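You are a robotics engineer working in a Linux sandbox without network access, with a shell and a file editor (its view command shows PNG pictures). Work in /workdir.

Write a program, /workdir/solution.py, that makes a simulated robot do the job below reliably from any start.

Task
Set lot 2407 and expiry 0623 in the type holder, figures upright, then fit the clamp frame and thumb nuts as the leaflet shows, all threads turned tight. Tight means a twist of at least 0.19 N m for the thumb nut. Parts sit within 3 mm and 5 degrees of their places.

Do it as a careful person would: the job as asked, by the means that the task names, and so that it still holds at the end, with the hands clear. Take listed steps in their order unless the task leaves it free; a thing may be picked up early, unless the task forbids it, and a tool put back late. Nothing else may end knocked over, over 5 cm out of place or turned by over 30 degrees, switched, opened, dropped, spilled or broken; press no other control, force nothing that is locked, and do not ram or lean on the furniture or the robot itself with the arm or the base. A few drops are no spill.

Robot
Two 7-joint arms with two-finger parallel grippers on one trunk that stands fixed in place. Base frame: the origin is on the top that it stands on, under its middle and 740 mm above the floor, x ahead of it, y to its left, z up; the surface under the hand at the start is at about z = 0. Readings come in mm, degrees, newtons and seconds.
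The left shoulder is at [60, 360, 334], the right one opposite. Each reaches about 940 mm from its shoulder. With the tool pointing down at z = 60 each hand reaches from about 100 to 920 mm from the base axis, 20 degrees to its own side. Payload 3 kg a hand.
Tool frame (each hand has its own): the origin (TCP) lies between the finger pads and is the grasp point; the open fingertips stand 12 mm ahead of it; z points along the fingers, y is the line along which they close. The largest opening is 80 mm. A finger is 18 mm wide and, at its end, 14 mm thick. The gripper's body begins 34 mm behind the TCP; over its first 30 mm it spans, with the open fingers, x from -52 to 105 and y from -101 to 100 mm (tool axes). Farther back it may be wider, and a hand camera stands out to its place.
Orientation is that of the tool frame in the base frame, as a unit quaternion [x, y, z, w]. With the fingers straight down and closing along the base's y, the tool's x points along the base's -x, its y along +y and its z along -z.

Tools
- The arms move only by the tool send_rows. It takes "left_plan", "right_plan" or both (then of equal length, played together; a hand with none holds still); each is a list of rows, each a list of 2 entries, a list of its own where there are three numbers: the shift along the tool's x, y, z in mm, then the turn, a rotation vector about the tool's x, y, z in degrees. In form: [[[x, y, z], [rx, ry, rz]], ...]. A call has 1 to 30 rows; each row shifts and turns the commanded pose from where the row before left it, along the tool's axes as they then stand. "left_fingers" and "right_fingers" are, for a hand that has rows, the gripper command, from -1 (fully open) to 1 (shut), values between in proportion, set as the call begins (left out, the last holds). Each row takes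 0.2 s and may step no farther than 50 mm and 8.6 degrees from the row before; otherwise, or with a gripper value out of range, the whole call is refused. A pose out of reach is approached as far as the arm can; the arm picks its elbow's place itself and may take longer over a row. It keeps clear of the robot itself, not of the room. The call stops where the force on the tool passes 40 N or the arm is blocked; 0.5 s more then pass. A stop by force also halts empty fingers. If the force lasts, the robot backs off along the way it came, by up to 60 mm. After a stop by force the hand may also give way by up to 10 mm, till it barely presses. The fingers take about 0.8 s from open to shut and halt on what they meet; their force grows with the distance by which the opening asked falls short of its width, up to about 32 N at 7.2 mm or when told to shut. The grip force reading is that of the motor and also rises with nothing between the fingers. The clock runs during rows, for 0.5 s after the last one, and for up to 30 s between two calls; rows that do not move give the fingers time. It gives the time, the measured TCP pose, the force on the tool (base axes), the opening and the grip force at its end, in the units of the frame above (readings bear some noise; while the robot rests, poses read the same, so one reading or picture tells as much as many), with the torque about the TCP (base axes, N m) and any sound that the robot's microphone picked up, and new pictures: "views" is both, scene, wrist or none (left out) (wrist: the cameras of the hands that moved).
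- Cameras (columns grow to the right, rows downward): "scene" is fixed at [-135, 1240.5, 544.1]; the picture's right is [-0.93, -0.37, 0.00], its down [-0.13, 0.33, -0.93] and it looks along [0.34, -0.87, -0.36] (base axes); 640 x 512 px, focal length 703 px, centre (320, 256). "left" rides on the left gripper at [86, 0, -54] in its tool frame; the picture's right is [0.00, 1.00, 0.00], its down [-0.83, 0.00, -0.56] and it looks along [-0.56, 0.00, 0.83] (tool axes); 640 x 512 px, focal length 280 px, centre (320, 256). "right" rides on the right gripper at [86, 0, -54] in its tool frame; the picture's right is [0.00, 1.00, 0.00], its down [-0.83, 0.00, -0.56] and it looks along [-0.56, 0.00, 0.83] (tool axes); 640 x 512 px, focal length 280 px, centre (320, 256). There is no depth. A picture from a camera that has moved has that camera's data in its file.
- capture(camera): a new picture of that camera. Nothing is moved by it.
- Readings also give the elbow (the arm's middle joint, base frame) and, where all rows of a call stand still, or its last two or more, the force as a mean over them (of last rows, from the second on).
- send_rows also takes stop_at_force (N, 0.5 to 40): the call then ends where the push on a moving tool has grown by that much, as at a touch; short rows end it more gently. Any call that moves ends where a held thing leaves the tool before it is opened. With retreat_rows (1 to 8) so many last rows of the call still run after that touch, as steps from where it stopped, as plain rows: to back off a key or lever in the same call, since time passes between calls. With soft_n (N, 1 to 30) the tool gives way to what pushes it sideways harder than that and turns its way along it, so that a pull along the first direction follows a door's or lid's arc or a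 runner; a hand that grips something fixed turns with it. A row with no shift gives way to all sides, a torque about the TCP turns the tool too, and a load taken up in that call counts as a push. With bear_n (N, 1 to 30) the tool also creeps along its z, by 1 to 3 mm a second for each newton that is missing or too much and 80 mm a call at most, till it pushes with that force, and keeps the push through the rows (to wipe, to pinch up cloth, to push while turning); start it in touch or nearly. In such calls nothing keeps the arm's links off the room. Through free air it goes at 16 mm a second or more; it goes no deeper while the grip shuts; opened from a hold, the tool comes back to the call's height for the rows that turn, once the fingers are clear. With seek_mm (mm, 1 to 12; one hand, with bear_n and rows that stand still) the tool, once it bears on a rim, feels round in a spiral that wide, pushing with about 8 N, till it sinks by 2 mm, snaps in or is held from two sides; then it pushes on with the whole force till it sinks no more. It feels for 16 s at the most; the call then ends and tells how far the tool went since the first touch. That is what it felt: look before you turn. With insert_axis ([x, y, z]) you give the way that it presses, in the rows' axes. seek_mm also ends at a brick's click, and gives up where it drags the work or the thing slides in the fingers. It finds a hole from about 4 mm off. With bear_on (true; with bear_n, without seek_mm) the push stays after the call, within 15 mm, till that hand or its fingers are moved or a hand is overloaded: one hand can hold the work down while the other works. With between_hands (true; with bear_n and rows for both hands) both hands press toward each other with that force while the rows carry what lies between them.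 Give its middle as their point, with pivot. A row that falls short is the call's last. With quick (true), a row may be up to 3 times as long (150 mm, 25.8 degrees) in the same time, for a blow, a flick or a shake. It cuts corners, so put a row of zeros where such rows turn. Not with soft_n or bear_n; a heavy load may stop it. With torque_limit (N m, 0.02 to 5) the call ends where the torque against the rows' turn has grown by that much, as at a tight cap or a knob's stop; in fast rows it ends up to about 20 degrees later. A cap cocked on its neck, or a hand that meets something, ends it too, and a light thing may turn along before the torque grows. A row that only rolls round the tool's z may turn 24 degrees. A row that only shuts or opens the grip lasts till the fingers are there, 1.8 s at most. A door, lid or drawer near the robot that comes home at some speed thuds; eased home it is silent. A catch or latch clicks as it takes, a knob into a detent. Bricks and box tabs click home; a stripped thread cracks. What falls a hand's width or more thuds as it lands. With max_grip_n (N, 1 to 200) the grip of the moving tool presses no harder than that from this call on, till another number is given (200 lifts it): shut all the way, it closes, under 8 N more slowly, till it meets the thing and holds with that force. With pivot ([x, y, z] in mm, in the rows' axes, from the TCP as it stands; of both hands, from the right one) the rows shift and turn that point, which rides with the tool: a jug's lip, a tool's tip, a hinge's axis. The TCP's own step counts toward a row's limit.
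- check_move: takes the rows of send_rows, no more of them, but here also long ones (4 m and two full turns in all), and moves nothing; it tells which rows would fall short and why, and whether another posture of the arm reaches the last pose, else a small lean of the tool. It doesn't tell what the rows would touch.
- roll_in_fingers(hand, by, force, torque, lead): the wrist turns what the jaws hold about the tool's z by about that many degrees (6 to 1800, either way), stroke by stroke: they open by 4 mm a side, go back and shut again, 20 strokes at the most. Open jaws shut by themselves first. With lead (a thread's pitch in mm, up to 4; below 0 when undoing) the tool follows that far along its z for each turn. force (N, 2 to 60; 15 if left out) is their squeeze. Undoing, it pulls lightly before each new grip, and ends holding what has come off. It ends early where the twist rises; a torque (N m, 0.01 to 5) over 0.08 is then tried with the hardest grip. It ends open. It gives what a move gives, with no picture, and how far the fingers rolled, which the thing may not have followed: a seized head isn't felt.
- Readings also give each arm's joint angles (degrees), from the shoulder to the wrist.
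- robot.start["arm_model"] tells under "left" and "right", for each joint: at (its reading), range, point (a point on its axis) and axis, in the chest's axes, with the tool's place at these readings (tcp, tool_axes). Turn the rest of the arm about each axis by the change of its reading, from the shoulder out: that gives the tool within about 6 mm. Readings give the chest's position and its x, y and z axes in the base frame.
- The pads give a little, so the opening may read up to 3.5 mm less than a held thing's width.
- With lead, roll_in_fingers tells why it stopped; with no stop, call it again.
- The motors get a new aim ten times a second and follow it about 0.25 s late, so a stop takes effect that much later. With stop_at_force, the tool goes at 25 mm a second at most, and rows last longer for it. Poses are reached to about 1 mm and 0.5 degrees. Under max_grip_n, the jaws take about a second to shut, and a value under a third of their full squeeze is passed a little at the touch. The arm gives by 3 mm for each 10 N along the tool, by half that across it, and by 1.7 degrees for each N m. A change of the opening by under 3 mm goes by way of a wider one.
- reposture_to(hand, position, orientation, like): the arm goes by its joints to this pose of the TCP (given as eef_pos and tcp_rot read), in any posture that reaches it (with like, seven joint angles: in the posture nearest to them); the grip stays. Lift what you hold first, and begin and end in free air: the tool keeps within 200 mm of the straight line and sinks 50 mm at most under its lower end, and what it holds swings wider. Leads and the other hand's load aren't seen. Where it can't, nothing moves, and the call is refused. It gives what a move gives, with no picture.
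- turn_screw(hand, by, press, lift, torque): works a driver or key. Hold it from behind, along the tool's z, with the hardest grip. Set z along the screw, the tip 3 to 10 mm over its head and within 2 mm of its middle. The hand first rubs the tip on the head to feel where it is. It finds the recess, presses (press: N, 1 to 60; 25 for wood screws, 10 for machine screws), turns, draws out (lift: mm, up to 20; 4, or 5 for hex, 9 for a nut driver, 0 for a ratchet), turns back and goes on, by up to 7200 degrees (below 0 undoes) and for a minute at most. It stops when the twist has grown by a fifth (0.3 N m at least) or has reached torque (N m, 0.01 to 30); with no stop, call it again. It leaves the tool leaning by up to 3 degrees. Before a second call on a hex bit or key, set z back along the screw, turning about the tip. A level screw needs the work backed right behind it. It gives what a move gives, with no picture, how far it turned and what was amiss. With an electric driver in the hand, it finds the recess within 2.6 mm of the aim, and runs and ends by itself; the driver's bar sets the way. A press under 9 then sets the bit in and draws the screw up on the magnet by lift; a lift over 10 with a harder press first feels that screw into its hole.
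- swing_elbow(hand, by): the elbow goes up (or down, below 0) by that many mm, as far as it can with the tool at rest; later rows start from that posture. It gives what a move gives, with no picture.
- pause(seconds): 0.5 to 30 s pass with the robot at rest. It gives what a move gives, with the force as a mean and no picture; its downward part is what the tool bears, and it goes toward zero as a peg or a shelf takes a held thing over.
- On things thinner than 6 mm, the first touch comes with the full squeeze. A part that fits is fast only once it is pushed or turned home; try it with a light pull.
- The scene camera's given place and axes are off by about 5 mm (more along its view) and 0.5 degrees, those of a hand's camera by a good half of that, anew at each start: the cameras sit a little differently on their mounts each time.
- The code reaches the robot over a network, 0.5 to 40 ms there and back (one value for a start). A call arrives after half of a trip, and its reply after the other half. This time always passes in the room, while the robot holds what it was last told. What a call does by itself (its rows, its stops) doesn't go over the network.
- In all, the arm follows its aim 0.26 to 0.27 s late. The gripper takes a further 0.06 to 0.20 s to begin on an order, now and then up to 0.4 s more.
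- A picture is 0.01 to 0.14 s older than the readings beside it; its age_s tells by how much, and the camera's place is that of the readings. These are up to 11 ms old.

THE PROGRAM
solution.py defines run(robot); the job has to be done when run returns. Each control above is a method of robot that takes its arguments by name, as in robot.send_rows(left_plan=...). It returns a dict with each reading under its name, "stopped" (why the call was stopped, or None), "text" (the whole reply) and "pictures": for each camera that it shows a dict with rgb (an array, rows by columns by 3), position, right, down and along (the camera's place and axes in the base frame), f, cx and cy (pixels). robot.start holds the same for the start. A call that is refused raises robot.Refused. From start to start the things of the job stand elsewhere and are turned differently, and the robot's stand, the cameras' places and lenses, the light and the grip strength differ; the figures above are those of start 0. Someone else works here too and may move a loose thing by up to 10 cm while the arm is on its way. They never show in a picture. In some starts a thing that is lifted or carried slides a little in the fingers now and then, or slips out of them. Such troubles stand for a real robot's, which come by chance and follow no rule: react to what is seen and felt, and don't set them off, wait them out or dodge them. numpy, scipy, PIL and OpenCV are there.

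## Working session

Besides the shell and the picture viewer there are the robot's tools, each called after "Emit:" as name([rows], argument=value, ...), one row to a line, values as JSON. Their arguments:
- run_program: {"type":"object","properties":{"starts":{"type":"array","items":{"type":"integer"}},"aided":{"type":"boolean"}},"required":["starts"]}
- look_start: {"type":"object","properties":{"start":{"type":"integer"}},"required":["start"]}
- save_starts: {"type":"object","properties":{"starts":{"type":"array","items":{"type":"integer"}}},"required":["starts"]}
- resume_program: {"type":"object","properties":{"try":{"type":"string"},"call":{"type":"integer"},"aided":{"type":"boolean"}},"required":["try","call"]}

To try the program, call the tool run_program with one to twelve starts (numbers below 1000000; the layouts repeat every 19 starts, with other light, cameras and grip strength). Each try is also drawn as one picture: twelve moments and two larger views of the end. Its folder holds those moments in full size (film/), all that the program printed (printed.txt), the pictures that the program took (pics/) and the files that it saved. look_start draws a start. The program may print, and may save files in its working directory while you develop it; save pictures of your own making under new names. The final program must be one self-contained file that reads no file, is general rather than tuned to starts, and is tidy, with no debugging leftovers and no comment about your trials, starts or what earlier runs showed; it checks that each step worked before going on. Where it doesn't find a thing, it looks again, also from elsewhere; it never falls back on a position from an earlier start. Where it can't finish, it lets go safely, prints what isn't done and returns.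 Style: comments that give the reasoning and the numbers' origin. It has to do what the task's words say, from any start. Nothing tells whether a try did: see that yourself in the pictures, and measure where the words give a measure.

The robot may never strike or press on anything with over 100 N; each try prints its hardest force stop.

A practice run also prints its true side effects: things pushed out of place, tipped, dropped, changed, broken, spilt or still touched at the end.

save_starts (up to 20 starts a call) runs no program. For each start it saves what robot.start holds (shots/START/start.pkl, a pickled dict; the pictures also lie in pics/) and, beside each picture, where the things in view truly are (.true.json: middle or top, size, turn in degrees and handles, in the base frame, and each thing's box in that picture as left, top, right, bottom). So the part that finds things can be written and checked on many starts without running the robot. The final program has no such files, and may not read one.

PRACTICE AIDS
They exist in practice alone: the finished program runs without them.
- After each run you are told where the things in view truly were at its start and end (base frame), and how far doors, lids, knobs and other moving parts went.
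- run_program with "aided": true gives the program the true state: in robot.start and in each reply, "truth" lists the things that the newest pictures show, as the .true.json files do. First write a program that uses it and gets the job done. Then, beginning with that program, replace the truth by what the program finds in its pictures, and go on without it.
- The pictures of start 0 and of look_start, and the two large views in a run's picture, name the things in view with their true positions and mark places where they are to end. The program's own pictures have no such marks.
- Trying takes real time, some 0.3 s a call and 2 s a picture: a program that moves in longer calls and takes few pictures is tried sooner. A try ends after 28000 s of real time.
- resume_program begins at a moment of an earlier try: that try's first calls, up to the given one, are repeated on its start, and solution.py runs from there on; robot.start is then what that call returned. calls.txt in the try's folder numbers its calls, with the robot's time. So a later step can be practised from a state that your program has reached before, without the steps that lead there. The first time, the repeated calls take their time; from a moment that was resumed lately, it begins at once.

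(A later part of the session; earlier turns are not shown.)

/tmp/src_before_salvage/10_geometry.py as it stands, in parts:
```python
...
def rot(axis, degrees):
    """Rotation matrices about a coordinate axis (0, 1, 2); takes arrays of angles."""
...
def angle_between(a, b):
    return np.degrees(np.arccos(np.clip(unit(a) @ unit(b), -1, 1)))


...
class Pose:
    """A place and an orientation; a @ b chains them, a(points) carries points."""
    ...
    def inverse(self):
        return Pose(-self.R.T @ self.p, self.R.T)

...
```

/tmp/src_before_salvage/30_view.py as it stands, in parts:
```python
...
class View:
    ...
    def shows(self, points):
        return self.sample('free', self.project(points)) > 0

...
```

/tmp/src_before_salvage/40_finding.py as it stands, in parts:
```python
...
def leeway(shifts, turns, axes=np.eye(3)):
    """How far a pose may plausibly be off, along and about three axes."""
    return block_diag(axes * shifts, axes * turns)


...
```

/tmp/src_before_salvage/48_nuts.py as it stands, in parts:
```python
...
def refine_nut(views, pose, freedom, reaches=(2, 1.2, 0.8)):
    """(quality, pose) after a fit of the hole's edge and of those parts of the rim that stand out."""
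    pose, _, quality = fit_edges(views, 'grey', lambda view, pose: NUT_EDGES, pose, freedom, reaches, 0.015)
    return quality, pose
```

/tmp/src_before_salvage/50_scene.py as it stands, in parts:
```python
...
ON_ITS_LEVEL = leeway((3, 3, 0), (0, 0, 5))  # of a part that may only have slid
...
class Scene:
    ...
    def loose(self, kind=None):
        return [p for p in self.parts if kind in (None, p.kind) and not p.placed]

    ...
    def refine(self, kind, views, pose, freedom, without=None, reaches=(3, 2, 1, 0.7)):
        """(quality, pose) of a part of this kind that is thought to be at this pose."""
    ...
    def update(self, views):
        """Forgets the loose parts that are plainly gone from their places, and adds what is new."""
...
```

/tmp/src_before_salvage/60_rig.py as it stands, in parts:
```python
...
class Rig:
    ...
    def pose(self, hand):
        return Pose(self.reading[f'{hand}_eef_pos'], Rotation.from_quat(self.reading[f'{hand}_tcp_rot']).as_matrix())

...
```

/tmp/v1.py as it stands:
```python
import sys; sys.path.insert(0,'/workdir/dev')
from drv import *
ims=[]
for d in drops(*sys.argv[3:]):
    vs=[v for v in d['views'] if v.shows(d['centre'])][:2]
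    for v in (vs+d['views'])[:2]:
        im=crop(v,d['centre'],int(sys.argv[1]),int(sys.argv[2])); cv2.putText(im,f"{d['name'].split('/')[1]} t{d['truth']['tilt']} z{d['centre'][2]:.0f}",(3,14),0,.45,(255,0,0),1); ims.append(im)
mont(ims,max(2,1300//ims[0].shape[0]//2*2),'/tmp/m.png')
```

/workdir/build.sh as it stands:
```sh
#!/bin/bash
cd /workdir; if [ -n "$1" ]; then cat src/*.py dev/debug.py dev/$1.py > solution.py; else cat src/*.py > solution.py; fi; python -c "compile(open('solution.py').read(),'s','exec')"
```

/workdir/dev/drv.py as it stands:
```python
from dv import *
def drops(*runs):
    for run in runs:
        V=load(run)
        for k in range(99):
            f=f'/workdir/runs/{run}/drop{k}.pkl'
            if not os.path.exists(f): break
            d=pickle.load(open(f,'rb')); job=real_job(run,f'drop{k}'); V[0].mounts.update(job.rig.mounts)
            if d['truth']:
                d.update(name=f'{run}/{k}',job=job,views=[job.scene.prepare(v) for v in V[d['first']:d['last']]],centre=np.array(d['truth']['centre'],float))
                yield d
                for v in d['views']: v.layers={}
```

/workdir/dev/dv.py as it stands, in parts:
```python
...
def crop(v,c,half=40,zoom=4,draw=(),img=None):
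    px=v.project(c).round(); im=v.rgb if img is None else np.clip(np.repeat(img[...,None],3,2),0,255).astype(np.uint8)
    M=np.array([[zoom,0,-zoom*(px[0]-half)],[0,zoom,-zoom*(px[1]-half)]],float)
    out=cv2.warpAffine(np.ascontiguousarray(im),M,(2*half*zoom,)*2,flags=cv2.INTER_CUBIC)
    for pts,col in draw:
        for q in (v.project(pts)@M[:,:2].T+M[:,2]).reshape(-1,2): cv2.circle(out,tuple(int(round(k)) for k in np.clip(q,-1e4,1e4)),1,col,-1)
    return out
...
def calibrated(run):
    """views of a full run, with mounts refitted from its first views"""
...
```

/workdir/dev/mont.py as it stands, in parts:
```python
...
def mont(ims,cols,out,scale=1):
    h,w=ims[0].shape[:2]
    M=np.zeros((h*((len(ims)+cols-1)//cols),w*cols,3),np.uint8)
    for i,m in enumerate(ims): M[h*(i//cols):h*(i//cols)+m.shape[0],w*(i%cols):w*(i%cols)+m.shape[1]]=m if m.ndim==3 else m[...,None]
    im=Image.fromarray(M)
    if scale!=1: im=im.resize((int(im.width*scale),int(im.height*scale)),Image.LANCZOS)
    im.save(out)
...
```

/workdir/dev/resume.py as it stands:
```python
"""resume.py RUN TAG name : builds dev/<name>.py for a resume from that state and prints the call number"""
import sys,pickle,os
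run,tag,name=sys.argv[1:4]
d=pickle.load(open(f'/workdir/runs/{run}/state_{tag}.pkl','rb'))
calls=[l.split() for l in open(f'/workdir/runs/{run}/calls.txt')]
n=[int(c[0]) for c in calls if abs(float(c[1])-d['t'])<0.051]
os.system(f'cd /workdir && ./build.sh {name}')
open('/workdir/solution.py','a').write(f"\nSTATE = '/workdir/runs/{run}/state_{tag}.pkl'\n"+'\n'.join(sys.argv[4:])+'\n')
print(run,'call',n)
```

View /tmp/m.png

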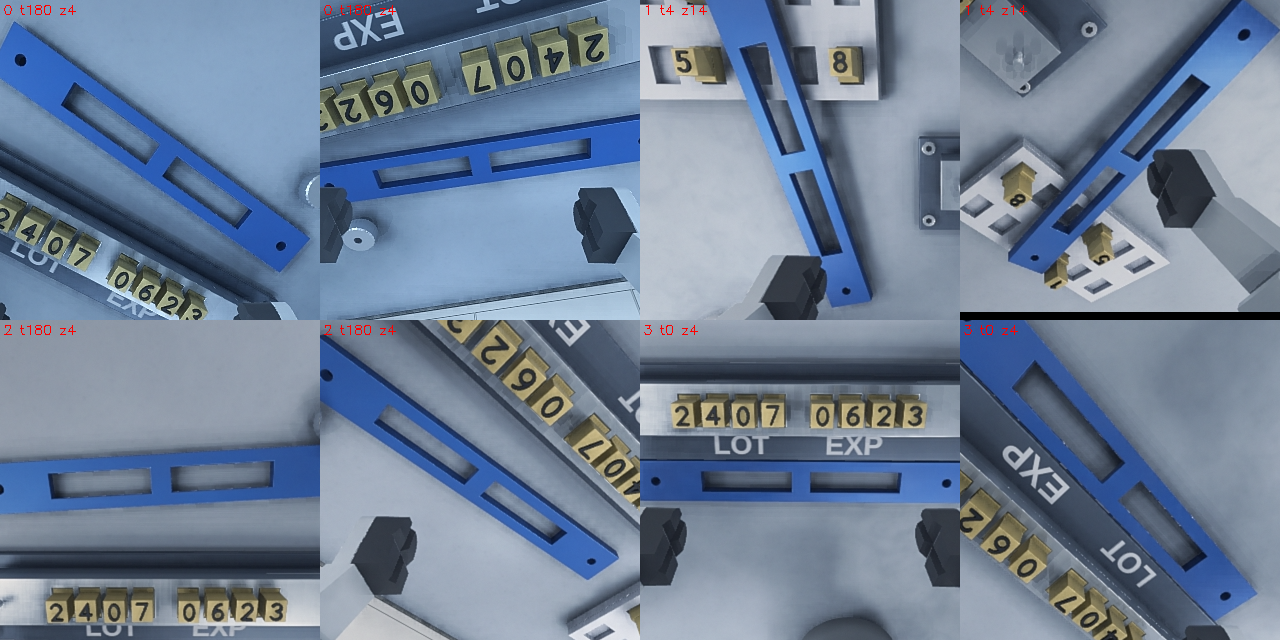

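```bash
cd /workdir && python dev/resume.py 031_start64 half drops SEED=2
```

```text
031_start64 call [128]
```

Emit:
resume_program(try="031_start64", call=128, aided=true)

```text
start 64: the program ran to its end; ended at 790 s after 309 calls; force stops 1, the hardest at 40 N; side effects: none; picture: runs/035_start64/film.png
truly, at the start (base frame, mm): figure two type middle [363.0, 167.0, 14.0], turned -132.0 degrees; figure zero type middle [457.0, 54.0, 14.0], turned 124.0 degrees; figure seven type middle [395.0, -17.0, 14.0], turned 52.0 degrees; figure zero type middle [538.0, 301.0, 14.0], turned -170.0 degrees; figure six type middle [392.0, 59.0, 14.0], turned -50.0 degrees; figure two type middle [448.0, 307.0, 14.0], turned 176.0 degrees; blue clamp frame middle [299.0, -244.0, 18.0], turned -82.0 degrees; thumb nut middle [380.0, -64.0, 9.0], turned 147.0 degrees; thumb nut middle [409.0, -268.0, 9.0], turned 79.0 degrees; figure one type middle [390.0, 341.0, 22.0], turned -90.0 degrees; figure eight type middle [340.0, 245.0, 22.0], turned -90.0 degrees; type board middle [365.0, 325.0, 7.0], turned -90.0 degrees; figure five type middle [340.0, 341.0, 22.0], turned -90.0 degrees; code leaflet middle [605.0, 48.0, 133.0], turned -91.0 degrees; type brush middle [635.0, 570.0, 17.0], turned -100.0 degrees; frame rest middle [299.0, -244.0, 7.0], turned -82.0 degrees
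truly, at the end (base frame, mm): figure two type middle [260.0, 122.0, 34.0], turned -90.0 degrees; figure four type middle [260.0, 103.0, 34.0], turned -90.0 degrees; figure zero type middle [260.0, 84.0, 34.0], turned 90.0 degrees; figure seven type middle [260.0, 66.0, 34.0], turned -90.0 degrees; figure zero type middle [257.0, 17.0, 39.0], turned 6.0 degrees; figure two type middle [355.0, 31.0, 14.0], turned 0.0 degrees; figure three type middle [414.0, -138.0, 7.0], turned 128.0 degrees; blue clamp frame middle [299.0, -244.0, 18.0], turned -82.0 degrees; thumb nut middle [380.0, -64.0, 9.0], turned 147.0 degrees; thumb nut middle [409.0, -268.0, 9.0], turned 79.0 degrees; frame rest middle [299.0, -244.0, 7.0], turned -82.0 degrees; type board middle [365.0, 325.0, 7.0], turned -90.0 degrees; code leaflet middle [605.0, 48.0, 133.0], turned -91.0 degrees
```

```bash
cd /workdir; grep -a 'DROP\|blind\|TROUBLE\|Error\|limit' runs/035_start64/log.txt | cut -c1-200; python /tmp/v1.py 40 2 035_start64; cat > /tmp/t1.py <<'EOF'
import sys; sys.path.insert(0,'/workdir/dev')
from drv import *
import time
for d in drops(*sys.argv[1:]):
    sc=d['job'].scene; t=time.time(); c=d['centre']; kind=d['kind']
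    for p in sc.loose(kind):
        if norm(p.middle-c)<8: sc.parts.remove(p)
    before=list(sc.parts); sc.update(d['views']); new=[p for p in sc.parts if p not in before]
    out=[]
    for p in new:
        q=sc.refine(p.kind,[v for v in d['views'] if v.shows(p.middle)] or d['views'],p.pose,ON_ITS_LEVEL,p)[0]
        out.append(f"{p.kind}{p.figure or ''} off {norm(p.pose({'nut':9*Z,'type':14*Z,'frame':4*Z}[p.kind])-c):.1f} tilt {angle_between(p.pose.R[:,2],Z):.0f} q{q:.2f}")
    print(d['name'],kind,sc.holder.inverse()(c).round(),'tilt',d['truth']['tilt'],'seen',sum(bool(v.shows(c)) for v in d['views']),'->',out,f'lost {sum(p not in sc.parts for p in before)} {time.time()-t:.1f}s',flush=True)
EOF
python /tmp/t1.py 035_start64
```

```text
DROP 0 type beside 1 3 (array([ 63., -21.,  10.]), -90.0, 102)
DROP 1 type near 3 5 (array([-201., -177.,   10.]), 118.0, 102)
DROP 2 type over 5 7 (array([-94., -14.,   7.]), 33.0, 90)
DROP 3 type far 7 9 (array([ 154., -188.,    7.]), 128.0, 90)
DROP 4 type over 10 12 (array([  2., -61.,  39.]), -35.0, 90)
DROP 5 type near 12 14 (array([-220.,  -62.,    7.]), 142.0, 90)
DROP 6 type beside 15 17 (array([ 71., -15.,  14.]), 90.0, 180)
DROP 7 type near 17 19 (array([-131., -210.,    7.]), -158.0, 90)
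DROP 8 type over 19 21 (array([ -1., -15.,  39.]), 8.0, 90)
blind failed the fingers did not close on the type as they should
blind failed the fingers did not close on the type as they should
TROUBLE the type is not where it was
DROP 9 type over 31 33 (array([  0., -39.,  39.]), 90.0, 55)
DROP 10 type near 33 35 (array([ 48., -69.,   7.]), -5.0, 90)
DROP 11 type over 35 37 (array([ -3., -33.,  39.]), 6.0, 90)
blind failed the fingers did not close on the type as they should
#362 t786.0 send_rows {'left_fingers': 1.0} p [259.9  16.9  42. ] F [-0.4  0.2 -1.1] T [-0.02  0.01 -0.01] gap 48.7 | stops so far: 1, the hardest at 40 N stopped in row 1 (left hand): the force on th
blind failed the fingers did not close on the type as they should
035_start64/0 type [ 63. -21.  10.] tilt 102 seen 2 -> ['type off 0.6 tilt 102 q0.92'] lost 0 2.4s
035_start64/1 type [-201. -177.   10.] tilt 102 seen 1 -> ['type off 5.3 tilt 102 q0.81'] lost 0 1.5s
035_start64/2 type [-94. -14.   7.] tilt 90 seen 2 -> ['type off 0.6 tilt 90 q0.91'] lost 0 2.2s
035_start64/3 type [ 154. -188.    7.] tilt 90 seen 2 -> ['type off 0.9 tilt 90 q0.87'] lost 0 1.7s
035_start64/4 type [  2. -61.  39.] tilt 90 seen 2 -> ['type off 0.8 tilt 90 q0.94'] lost 0 2.8s
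035_start64/5 type [-220.  -62.    7.] tilt 90 seen 2 -> ['type off 14.1 tilt 102 q0.19'] lost 0 3.5s
035_start64/6 type [ 71. -15.  14.] tilt 180 seen 2 -> ['type off 2.1 tilt 180 q0.88'] lost 0 3.1s
035_start64/7 type [-131. -210.    7.] tilt 90 seen 2 -> ['type2 off 0.6 tilt 90 q0.89', 'type off 287.0 tilt 90 q0.87'] lost 1 3.1s
035_start64/8 type [ -1. -15.  39.] tilt 90 seen 2 -> ['type off 0.1 tilt 90 q0.90'] lost 1 3.4s
035_start64/9 type [  0. -39.  39.] tilt 55 seen 2 -> ['type off 4.6 tilt 180 q0.76'] lost 0 3.7s
035_start64/10 type [ 48. -69.   7.] tilt 90 seen 2 -> ['type off 3.1 tilt 90 q0.85'] lost 0 3.1s
035_start64/11 type [ -3. -33.  39.] tilt 90 seen 2 -> ['type off 0.8 tilt 90 q0.92'] lost 0 4.1s
```

View /tmp/m.png

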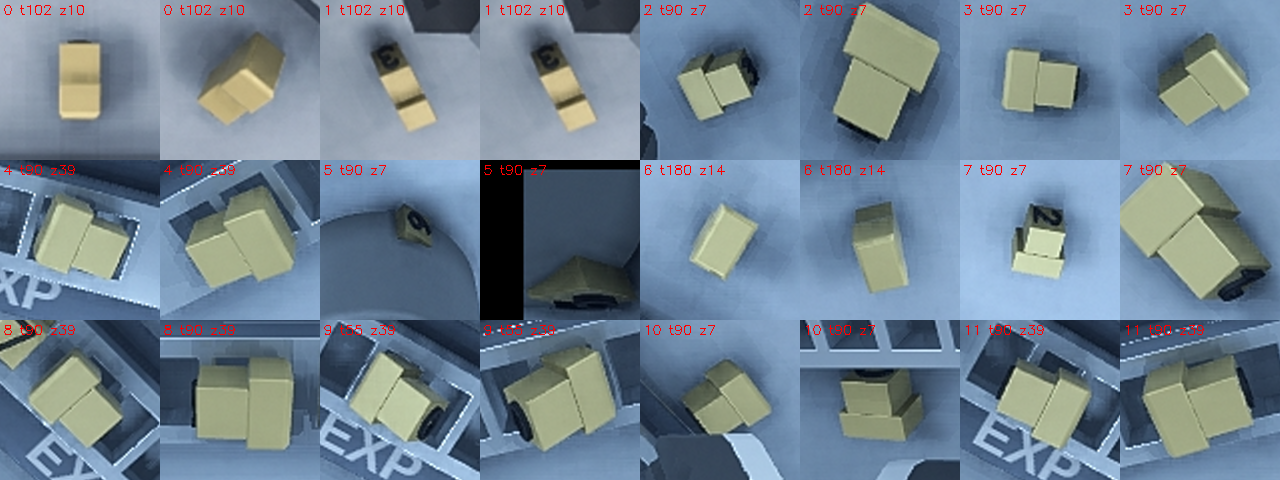

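```bash
cd /workdir && cat > /tmp/n2.py <<'EOF'
import sys; sys.path.insert(0,'/workdir/dev')
from drv import *
ims=[]
def circ(r,z,n=40): return r*rot(2,np.linspace(0,360,n))[:,0]+z*Z
PROF=[(3.2,18),(12.1,18),(13,17),(13,8),(6.3,0),(3.6,0),(6.3,6)]
def show(v,P,half,zoom):
    ims.append(crop(v,P(9*Z),half,zoom,[(P(circ(r,z)),c) for (r,z),c in zip(PROF,[(255,0,0),(255,0,0),(0,255,0),(255,255,0),(255,0,255),(0,255,255),(0,0,255)])]))
V,H,n=calibrated('030_start69')
for i in (51,63):
    v=V[i]; t=[t for t in v.truth if t['name']=='thumb nut' and norm(np.array(t['centre'])-v.tool.p)<30][0]
    q,P=refine_nut([v],Pose(np.array(t['centre'])-9*Z),leeway((2,2,2),0)); print(q); show(v,P,70,3)
for d in drops('032_start64'):
    k=int(d['name'].split('/')[1])
    if k in (8,11): show(d['views'][1],Pose(d['centre']+9*Z,rot(0,180)),30,7)
    if k==12:
        for s in (0,1):
            R=rot(2,d['truth']['yaw']+90*s)@rot(1,90); print(d['truth']); show(d['views'][1],Pose(d['centre']-9*R[:,2],R),30,7)
mont(ims,3,'/tmp/m.png')
EOF
python /tmp/n2.py
```

```text
0.925
0.6666666666666666
{'name': 'thumb nut', 'centre': [323.0, -67.0, 13.0], 'size': [26.0, 25.0, 18.0], 'yaw': -59.0, 'tilt': 90, 'foot_top_z': [-4.0, 29.0]}
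{'name': 'thumb nut', 'centre': [323.0, -67.0, 13.0], 'size': [26.0, 25.0, 18.0], 'yaw': -59.0, 'tilt': 90, 'foot_top_z': [-4.0, 29.0]}
```

View /tmp/m.png

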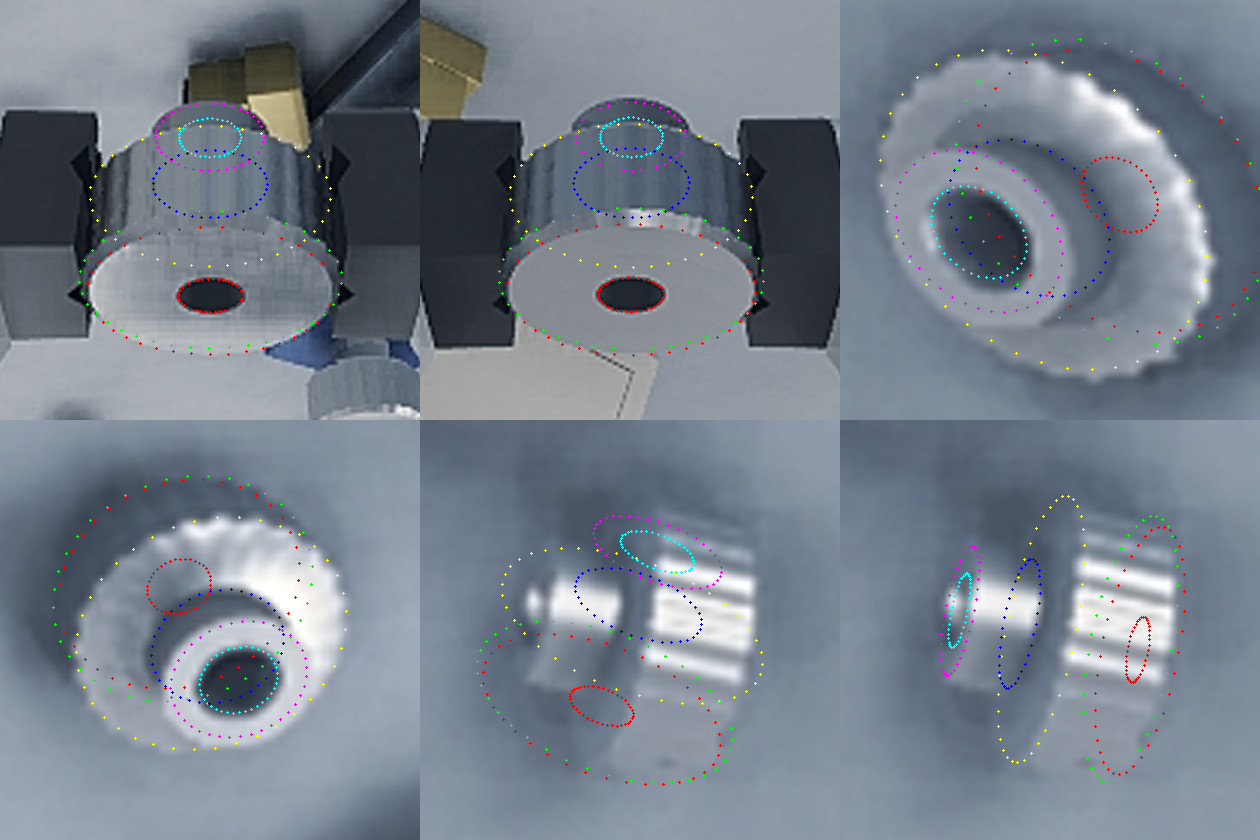

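```bash
cd /workdir && wc -l src/*.py dev/*.py && cat build.sh && cat src/00_head.py src/10_geometry.py src/20_arms.py src/30_view.py
```

```text
    15 src/00_head.py
   166 src/10_geometry.py
   142 src/20_arms.py
    79 src/30_view.py
    49 src/35_parts.py
   170 src/40_finding.py
   170 src/45_types.py
    41 src/48_nuts.py
   257 src/50_scene.py
   308 src/60_rig.py
   102 src/70_grips.py
   378 src/80_job.py
   315 src/90_steps.py
    29 dev/calib.py
    21 dev/cmp.py
   286 dev/core.py
    38 dev/debug.py
    72 dev/drops.py
    12 dev/drv.py
    65 dev/dv.py
    10 dev/ed.py
    12 dev/exp1.py
    16 dev/exp2.py
    60 dev/exp3.py
    48 dev/fit_holder.py
    22 dev/full.py
    50 dev/gather.py
    26 dev/layouts.py
    40 dev/lib0.py
    41 dev/meas.py
    11 dev/mont.py
    43 dev/probe.py
     9 dev/resume.py
    34 dev/sim.py
     8 dev/survey.py
    18 dev/vis0.py
  3163 total
#!/bin/bash
cd /workdir; if [ -n "$1" ]; then cat src/*.py dev/debug.py dev/$1.py > solution.py; else cat src/*.py > solution.py; fi; python -c "compile(open('solution.py').read(),'s','exec')"
"""Set lot 2407 and expiry 0623 in the type holder, fit the clamp frame and tighten the thumb nuts."""

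from functools import lru_cache, partial
from itertools import product

import cv2
import numpy as np
from numpy.linalg import norm
from scipy import ndimage
from scipy.linalg import block_diag
from scipy.spatial.distance import cdist
from scipy.spatial.transform import Rotation

CODE = '2407' + '0623'

# ---------------------------------------------------------------------------
# Geometry. Millimetres and degrees, in the base frame unless said otherwise.
# ---------------------------------------------------------------------------

X, Y, Z = np.eye(3)


def vec(*values):
    return np.array(values, float)


def rot(axis, degrees):
    """Rotation matrices about a coordinate axis (0, 1, 2); takes arrays of angles."""
    a = np.radians(np.asarray(degrees, float))
    i, j, k = axis, (axis + 1) % 3, (axis + 2) % 3
    R = np.zeros(a.shape + (3, 3))
    R[..., i, i] = 1
    R[..., j, j] = R[..., k, k] = np.cos(a)
    R[..., k, j] = np.sin(a)
    R[..., j, k] = -np.sin(a)
    return R


def turn(rotvec):
    return Rotation.from_rotvec(rotvec, degrees=True).as_matrix()


def rotvec(R):
    return Rotation.from_matrix(R).as_rotvec(degrees=True)


def apply(R, v):
    return (R @ np.asarray(v, float)[..., None])[..., 0]


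def flip(R):
    return np.swapaxes(R, -1, -2)


def wrap(degrees):
    return (degrees + 180) % 360 - 180


def unit(v):
    return v / np.maximum(norm(v, axis=-1, keepdims=True), 1e-9)


def heading(v):
    return np.degrees(np.arctan2(v[1], v[0]))


def angle_between(a, b):
    return np.degrees(np.arccos(np.clip(unit(a) @ unit(b), -1, 1)))


def down(yaw, lean=0):
    """Tool pointing down. Yaw 0 closes along the base's y; a positive lean lifts the camera."""
    return rot(2, yaw) @ np.diag([-1.0, 1.0, -1.0]) @ rot(1, lean)


class Pose:
    """A place and an orientation; a @ b chains them, a(points) carries points."""

    def __init__(self, p, R=None):
        self.p = np.array(p, float)
        self.R = np.eye(3) if R is None else np.array(R, float)

    def __matmul__(self, other):
        return Pose(self(other.p), self.R @ other.R)

    def __call__(self, points):
        return np.asarray(points, float) @ self.R.T + self.p

    def inverse(self):
        return Pose(-self.R.T @ self.p, self.R.T)

    def shifted(self, by):
        return Pose(self.p + by, self.R)

    def nudged(self, step):
        """Shifted by step[:3] and turned about its own origin by step[3:], in base axes."""
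        return Pose(self.p + step[:3], turn(step[3:]) @ self.R)

    def is_near(self, other, distance, degrees):
        return norm(self.p - other.p) < distance and norm(rotvec(other.R.T @ self.R)) < degrees

    @property
    def yaw(self):
        return heading(self.R[:, 0])


def flat_pose(x, y, z, yaw):
    return Pose((x, y, z), rot(2, yaw))


class Boxes:
    """A set of oriented boxes: centres c, axes R and half sizes h."""

    def __init__(self, c, R, h):
        self.c, self.R, self.h = c, R, h

    @staticmethod
    def spanning(*spans):
        """From rows of (x0, x1, y0, y1, z0, z1)."""
        s = np.array(spans, float).reshape(-1, 3, 2)
        return Boxes(s.mean(2), np.tile(np.eye(3), (len(s), 1, 1)), abs(s[..., 1] - s[..., 0]) / 2)

    @staticmethod
    def join(sets):
        return Boxes(*(np.concatenate([getattr(b, k) for b in sets]) for k in 'cRh'))

    def at(self, pose):
        return Boxes(pose(self.c), pose.R @ self.R, self.h)

    def corners(self):
        signs = np.array(list(product((-1, 1), repeat=3)))
        return (self.c[:, None] + (signs * self.h[:, None]) @ flip(self.R)).reshape(-1, 3)

    def distance(self, points):
        """Signed distance of points (..., 3) to each box: (..., boxes)."""
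        d = abs(np.einsum('...bi,bij->...bj', points[..., None, :] - self.c, self.R)) - self.h
        return norm(np.maximum(d, 0), axis=-1) + np.minimum(d.max(-1), 0)

    def gap(self, p, R, other, reach=40.0):
        """Least gap, up to reach, between `other` and these boxes carried to each of n poses.

        The widest of the 15 separating axes of two boxes never overstates their distance.
        """
        c = p[:, None] + self.c @ flip(R)
        n, a, b = np.nonzero(other.distance(c) - norm(self.h, axis=1)[:, None] < reach)
        A, B = flip(R[n] @ self.R[a]), flip(other.R[b])
        axes = np.concatenate([A, B, np.cross(A[:, :, None], B[:, None]).reshape(-1, 9, 3)], 1)
        length = norm(axes, axis=-1)
        apart = (abs(apply(axes, c[n, a] - other.c[b])) - apply(abs(axes @ flip(A)), self.h[a])
                 - apply(abs(axes @ flip(B)), other.h[b]))
        apart = np.where(length > 1e-3, apart / np.maximum(length, 1e-3), -np.inf)
        least = np.full(len(p), reach)
        np.minimum.at(least, n, apart.max(1, initial=-np.inf))
        return least

    def only(self, keep):
        return Boxes(self.c[keep], self.R[keep], self.h[keep])

    def near(self, point, reach):
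        return self.only(self.distance(point) < reach)

    def above(self, z):
        return self.only(self.c[:, 2] + (abs(self.R[:, 2]) * self.h).sum(1) > z)

    def grown(self, by):
        return Boxes(self.c, self.R, self.h + by)

    def depth(self, start, directions):
        """How many times its direction each ray from one point goes before it meets a box."""
        o = np.einsum('bi,bij->bj', start - self.c, self.R)
        d = np.einsum('ni,bij->nbj', directions, self.R)
        d = np.where(abs(d) < 1e-9, 1e-9, d)
        t0, t1 = (-self.h - o) / d, (self.h - o) / d
        enter, leave = np.minimum(t0, t1).max(-1), np.maximum(t0, t1).min(-1)
        return np.where((enter < leave) & (leave > 0), enter, np.inf).min(1, initial=np.inf)

    def blocks(self, start, ends):
        """Whether the sight lines from one point to each of `ends` pass through any box."""
        return self.depth(start, ends - start) < 1


# ---------------------------------------------------------------------------
# The arms: kinematics and what they take up.
# ---------------------------------------------------------------------------

HANDS = ('left', 'right')
SIDE = {'left': 1.0, 'right': -1.0}

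# Link lengths and joint ranges are those of robot.start["arm_model"]. They are written for the
# right arm; in its joint readings the left arm is the mirror image.
SHOULDER = vec(60, -360, 334)
UPPER_ARM, FOREARM, WRIST_TO_TCP = vec(82.5, 0, 316), vec(-82.5, 0, 384), vec(-88, 0, 207)
JOINT_LOW = vec(-164, -99, -164, 6, -164, -33, -209)
JOINT_HIGH = vec(164, 99, 164, 174, 164, 179, 119)
# Leaning back with the hand 600 mm up, an idle arm leaves the whole table to the other one.
PARKED = vec(20, -42, 0, 118, 0, 84, 20)
RAISED = vec(30, -27, 0, 147, 0, 60, 30)  # pointing down from 330 mm over the table

FINGERTIP = 12.0  # the fingertips stand this far ahead of the TCP
FINGER_HALF_WIDTH = 9.0
OPEN = 80.0

# The camera mast between the arms, as balls (centre, radius). These and the balls round the links
# are sized by where check_move halts, which is 30 mm short of the robot's own body.
MAST = [((-10, 0, 30), 32), ((-20, 0, 70), 28)] + [((-62, 0, z), 24) for z in range(110, 1100, 40)]
SELF_GAP, SELF_GAP_SURE, SELF_GAP_EASY = 26.0, 36.0, 55.0  # between the first two, it may halt


def mirror(hand):
    return np.diag([1.0, -SIDE[hand], 1.0])


def hand_boxes(opening):
    """The gripper in its tool frame: the data sheet's spans, split up where the hand is hollow."""
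    spans = [(-32, 32, -101, 101, -100, -34),  # palm
             (-52, -32, -101, 101, -70, -41),  # its back
             (72, 88, -18, 18, -80, -46),  # camera, in two steps as it sits aslant
             (72, 105, -18, 18, -80, -55),
             (32, 80, -12, 12, -100, -58),  # camera stalk
             (-46, 46, -46, 46, -150, -100)]  # flange
    for s in (-1, 1):
        inner = s * opening / 2
        spans += [(-9, 9, inner, inner + 14 * s, -2, FINGERTIP),
                  (-10, 10, inner, inner + 20 * s, -16, -2),
                  (-11, 11, inner, inner + 27 * s, -34, -16)]
    return Boxes.spanning(*spans)


# Balls round the links: (link, centre in that link's frame, radius), from the base to the gripper.
LINK_BALLS = ([(0, (0, 0, -284), 79), (0, (-80, 0, -290), 85)]
              + [(0, (0, 0, z), 69) for z in (-234, -190, -140, -90)]
              + [(1, (0, y, 0), 68) for y in (-65, 0, 65)]
              + [(2, c, 64) for c in ((0, 0, 110), (0, 0, 190), (30, 0, 270))]
              + [(3, (0, y, 0), 62) for y in (-55, 55)]
              + [(3, (-82.5, 0, z), 62) for z in (90, 160)]
              + [(4, (0, 0, -140), 68), (4, (0, 0, -70), 72), (4, (0, 0, 0), 72)]
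              + [(4, (0, 70, -80), 42), (4, (0, 82, 0), 44)]  # the wrist is held from one side
              + [(5, (-88, 0, -10), 46), (5, (-88, 0, 50), 55)]
              + [(6, (-9, 0, -60), 44), (6, (0, -75, -61), 31), (6, (0, 75, -61), 31),
                 (6, (90, 0, -62), 21), (6, (0, 0, -20), 26)])
BALL_LINKS, BALL_CENTRES, BALL_RADII = (np.array(column) for column in zip(*LINK_BALLS))


def forward(hand, q):
    """TCP places, tool orientations and link ball centres for joint readings (..., 7)."""
    R1 = rot(2, q[..., 0])
    R2 = R1 @ rot(1, q[..., 1]) @ rot(2, q[..., 2])
    elbow = SHOULDER + apply(R2, UPPER_ARM)
    R3 = R2 @ rot(1, q[..., 3])
    wrist = elbow + apply(R3, FOREARM)
    R4 = R3 @ rot(2, q[..., 4])
    R5 = R4 @ rot(1, q[..., 5])
    tcp, R6 = wrist + apply(R5, WRIST_TO_TCP), R5 @ rot(2, q[..., 6])
    links = [(SHOULDER, np.broadcast_to(np.eye(3), R1.shape)), (SHOULDER, R1), (SHOULDER, R2),
             (elbow, R3), (wrist, R4), (wrist, R5), (tcp, R6)]
    M = mirror(hand)  # the links themselves are alike on both arms, so they are mirrored twice
    balls = np.stack([links[k][0] + apply(links[k][1], M @ c) for k, c, _ in LINK_BALLS], -2)
    return tcp @ M, M @ R6 @ M, balls @ M


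def postures(hand, pose):
    """The joint readings that reach a tool pose, in closed form for every 2 degrees of joint 7."""
    M = mirror(hand)
    j7 = np.arange(JOINT_LOW[6] + 2, JOINT_HIGH[6] - 1, 2)
    R5 = M @ pose.R @ M @ rot(2, -j7)
    reach = M @ pose.p - apply(R5, WRIST_TO_TCP) - SHOULDER
    # The distance from shoulder to wrist fixes the elbow's bend.
    cosine = ((reach ** 2).sum(1) - UPPER_ARM @ UPPER_ARM - FOREARM @ FOREARM) / (2 * norm(UPPER_ARM) * norm(FOREARM))
    j4 = np.degrees(np.arccos(np.clip(cosine, -1, 1))) + angle_between(UPPER_ARM, FOREARM)
    # The same line, seen from the forearm and from the wrist, fixes joints 5 and 6.
    seen3, seen5 = apply(rot(1, -j4), UPPER_ARM) + FOREARM, apply(flip(R5), reach)
    ratio = seen3[:, 2] / np.hypot(seen5[:, 0], seen5[:, 2])
    found = []
    for branch in (-1, 1):
        j6 = wrap(np.degrees(branch * np.arccos(np.clip(ratio, -1, 1)) - np.arctan2(seen5[:, 0], seen5[:, 2])))
        j5 = wrap(heading(seen3.T) - heading(apply(rot(1, j6), seen5).T))
        R2 = R5 @ rot(1, -j6) @ rot(2, -j5) @ rot(1, -j4)
        for s in (-1, 1):
            j1, j3 = heading(s * R2[:, :2, 2].T), heading((-s * R2[:, 2, 0], s * R2[:, 2, 1]))
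            j2 = s * np.degrees(np.arccos(np.clip(R2[:, 2, 2], -1, 1)))
            found.append(np.stack([j1, j2, j3, j4, j5, j6, j7], 1)[(abs(cosine) < 1) & (abs(ratio) < 1)])
    q = np.concatenate(found)
    return q[((q > JOINT_LOW + 2) & (q < JOINT_HIGH - 2)).all(1)]


def strain(q):
    """How awkward postures are: near a joint's end, nearly stretched, or swung far round."""
    room = np.minimum(q - JOINT_LOW, JOINT_HIGH - q) / vec(25, 25, 25, 10, 25, 20, 20)
    return (3 * (np.maximum(1 - room, 0) ** 2).sum(-1) + (np.maximum(55 - q[..., 3], 0) / 15) ** 2
            + 0.5 * ((q[..., [0, 2, 4]] / 100) ** 2).sum(-1))


def self_gap(hand, q, other_q):
    """Least gap of an arm, in n postures, to its own lower links, the mast and the other arm."""
    balls = forward(hand, q)[2]
    fixed = np.vstack([forward(other_hand(hand), other_q)[2], [c for c, _ in MAST]])
    fixed_radii = np.concatenate([BALL_RADII, [r for _, r in MAST]])
    moving, wrist, lower = BALL_LINKS >= 2, BALL_LINKS >= 4, BALL_LINKS <= 2
    to_others = (cdist(balls[:, moving].reshape(-1, 3), fixed) - fixed_radii).min(1).reshape(len(q), -1) - BALL_RADII[moving]
    to_itself = norm(balls[:, wrist, None] - balls[:, None, lower], axis=-1) - BALL_RADII[wrist, None] - BALL_RADII[lower]
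    return np.minimum(to_others.min(1), to_itself.min((1, 2)))


def foot_gap(pose):
    """Least gap of a gripper to the arms' fixed feet; a quick first test of a tool pose."""
    gripper, foot = BALL_LINKS == 6, BALL_LINKS == 0
    balls = pose(BALL_CENTRES[gripper])
    balls[:, 1] = -abs(balls[:, 1])
    return (norm(balls[:, None] - SHOULDER - BALL_CENTRES[foot], axis=-1) - BALL_RADII[gripper, None] - BALL_RADII[foot]).min()


def link_gap(hand, q, room):
    """Least gap, up to 50 mm, of an arm's moving links without the gripper to the things in the room."""
    arm = (BALL_LINKS >= 2) & (BALL_LINKS <= 5)
    balls = forward(hand, q)[2][:, arm]
    near = room.above((balls[..., 2] - BALL_RADII[arm]).min() - 50)
    return (near.distance(balls) - BALL_RADII[arm, None]).min((1, 2), initial=50)


def other_hand(hand):
    return 'left' if hand == 'right' else 'right'


# ---------------------------------------------------------------------------
# Pictures from the hand cameras.
# ---------------------------------------------------------------------------

# The data sheet's camera mount; its axes are the picture's right, down and viewing direction.
NOMINAL_MOUNT = Pose((86, 0, -54), rot(1, -34.2) @ rot(2, 90))

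BRASS_WARMTH = 0.125  # (red - blue) / (red + blue): grey is 0, paper 0.06, brass 0.22 to 0.3
BRASS_REDNESS = 0.43  # (red - green) / (red - blue): brass is 0.24 to 0.39, wood over 0.47


class View:
    """One picture. Its camera rides on the tool pose by `mounts`, so a later calibration counts."""

    def __init__(self, picture, hand, tool, opening, mounts):
        self.rgb, self.f = picture['rgb'], picture['f']
        self.centre = vec(picture['cx'], picture['cy']) - 0.5  # to pixel indices
        self.hand, self.tool, self.opening, self.mounts = hand, tool, opening, mounts
        self.layers = {}

    @property
    def camera(self):
        return self.tool @ self.mounts[self.hand]

    def project(self, points, camera=None):
        camera = camera or self.camera
        local = (np.asarray(points, float) - camera.p) @ camera.R
        return self.centre + self.f * local[..., :2] / np.maximum(local[..., 2:], 1.0)

    def rays(self, pixels):
        xy = (np.asarray(pixels, float) - self.centre) / self.f
        return unit(np.concatenate([xy, np.ones_like(xy[..., :1])], -1)) @ self.camera.R.T

    def on_level(self, pixels, z):
        """Where the sight lines of pixels meet the level z."""
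        d, eye = self.rays(pixels), self.camera.p
        return eye + d * (z - eye[2]) / np.minimum(d[..., 2:], -1e-3)

    def layer(self, name):
        """'free' (not hidden by the gripper), 'table' (worth searching), 'grey', or how strong a colour is."""
        if not self.layers:
            free = np.zeros(self.rgb.shape[:2], np.uint8)
            free[4:-32, 4:-4] = 1  # the palm shows along the lower edge
            fingers = hand_boxes(self.opening).at(self.tool).corners().reshape(-1, 8, 3)[-6:]
            hidden = np.zeros_like(free)
            for corners in fingers:
                cv2.fillConvexPoly(hidden, cv2.convexHull(self.project(corners).astype(np.int32)), 1)
            free[cv2.dilate(hidden, np.ones((5, 5))) > 0] = 0
            # Most of any picture is grey table or steel, which gives the colour cast and exposure.
            rgb = cv2.GaussianBlur(self.rgb.astype(np.float32), (0, 0), 0.7) + 1
            some = rgb[::4, ::4][free[::4, ::4] > 0]
            rgb /= np.median(some / some.mean(1, keepdims=True), 0) * np.median(some.mean(1))
            r, g, b = np.moveaxis(rgb, -1, 0)
            warmth = (r - b) / (r + b + 0.15)
            brass = (warmth > BRASS_WARMTH) & (r - g < BRASS_REDNESS * (r - b))
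            # Closing and filling make the black figure count with the brass round it.
            brass = cv2.morphologyEx(brass.astype(np.uint8), cv2.MORPH_CLOSE, np.ones((3, 3)))
            self.layers = {'free': free, 'table': free.copy(), 'grey': rgb.mean(2), 'warm': warmth, 'yellow': r - b,
                           'blue': b - r, 'brass': ndimage.binary_fill_holes(brass).astype(np.float32)}
        return self.layers[name]

    def sample(self, name, pixels):
        """A layer's values at pixel positions (..., 2); zero off the picture."""
        layer = self.layer(name)
        values = ndimage.map_coordinates(layer, pixels.reshape(-1, 2).T[::-1], order=int(layer.dtype != np.uint8))
        return values.reshape(pixels.shape[:-1])

    def shows(self, points):
        return self.sample('free', self.project(points)) > 0

    def disregard(self, boxes):
        """Marks the pixels that show these boxes, or the room beyond the table, as not worth searching."""
        table = self.layer('table')
        rows, columns = (np.arange(1.5, n, 4) for n in table.shape)
        ends = self.on_level(np.stack(np.meshgrid(columns, rows), -1).reshape(-1, 2), 0)
        hidden = boxes.blocks(self.camera.p, ends) | (abs(ends[:, 0] - 340) > 360) | (abs(ends[:, 1]) > 700)
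        table[np.kron(hidden.reshape(len(rows), -1), np.ones((4, 4), bool))] = 0
```

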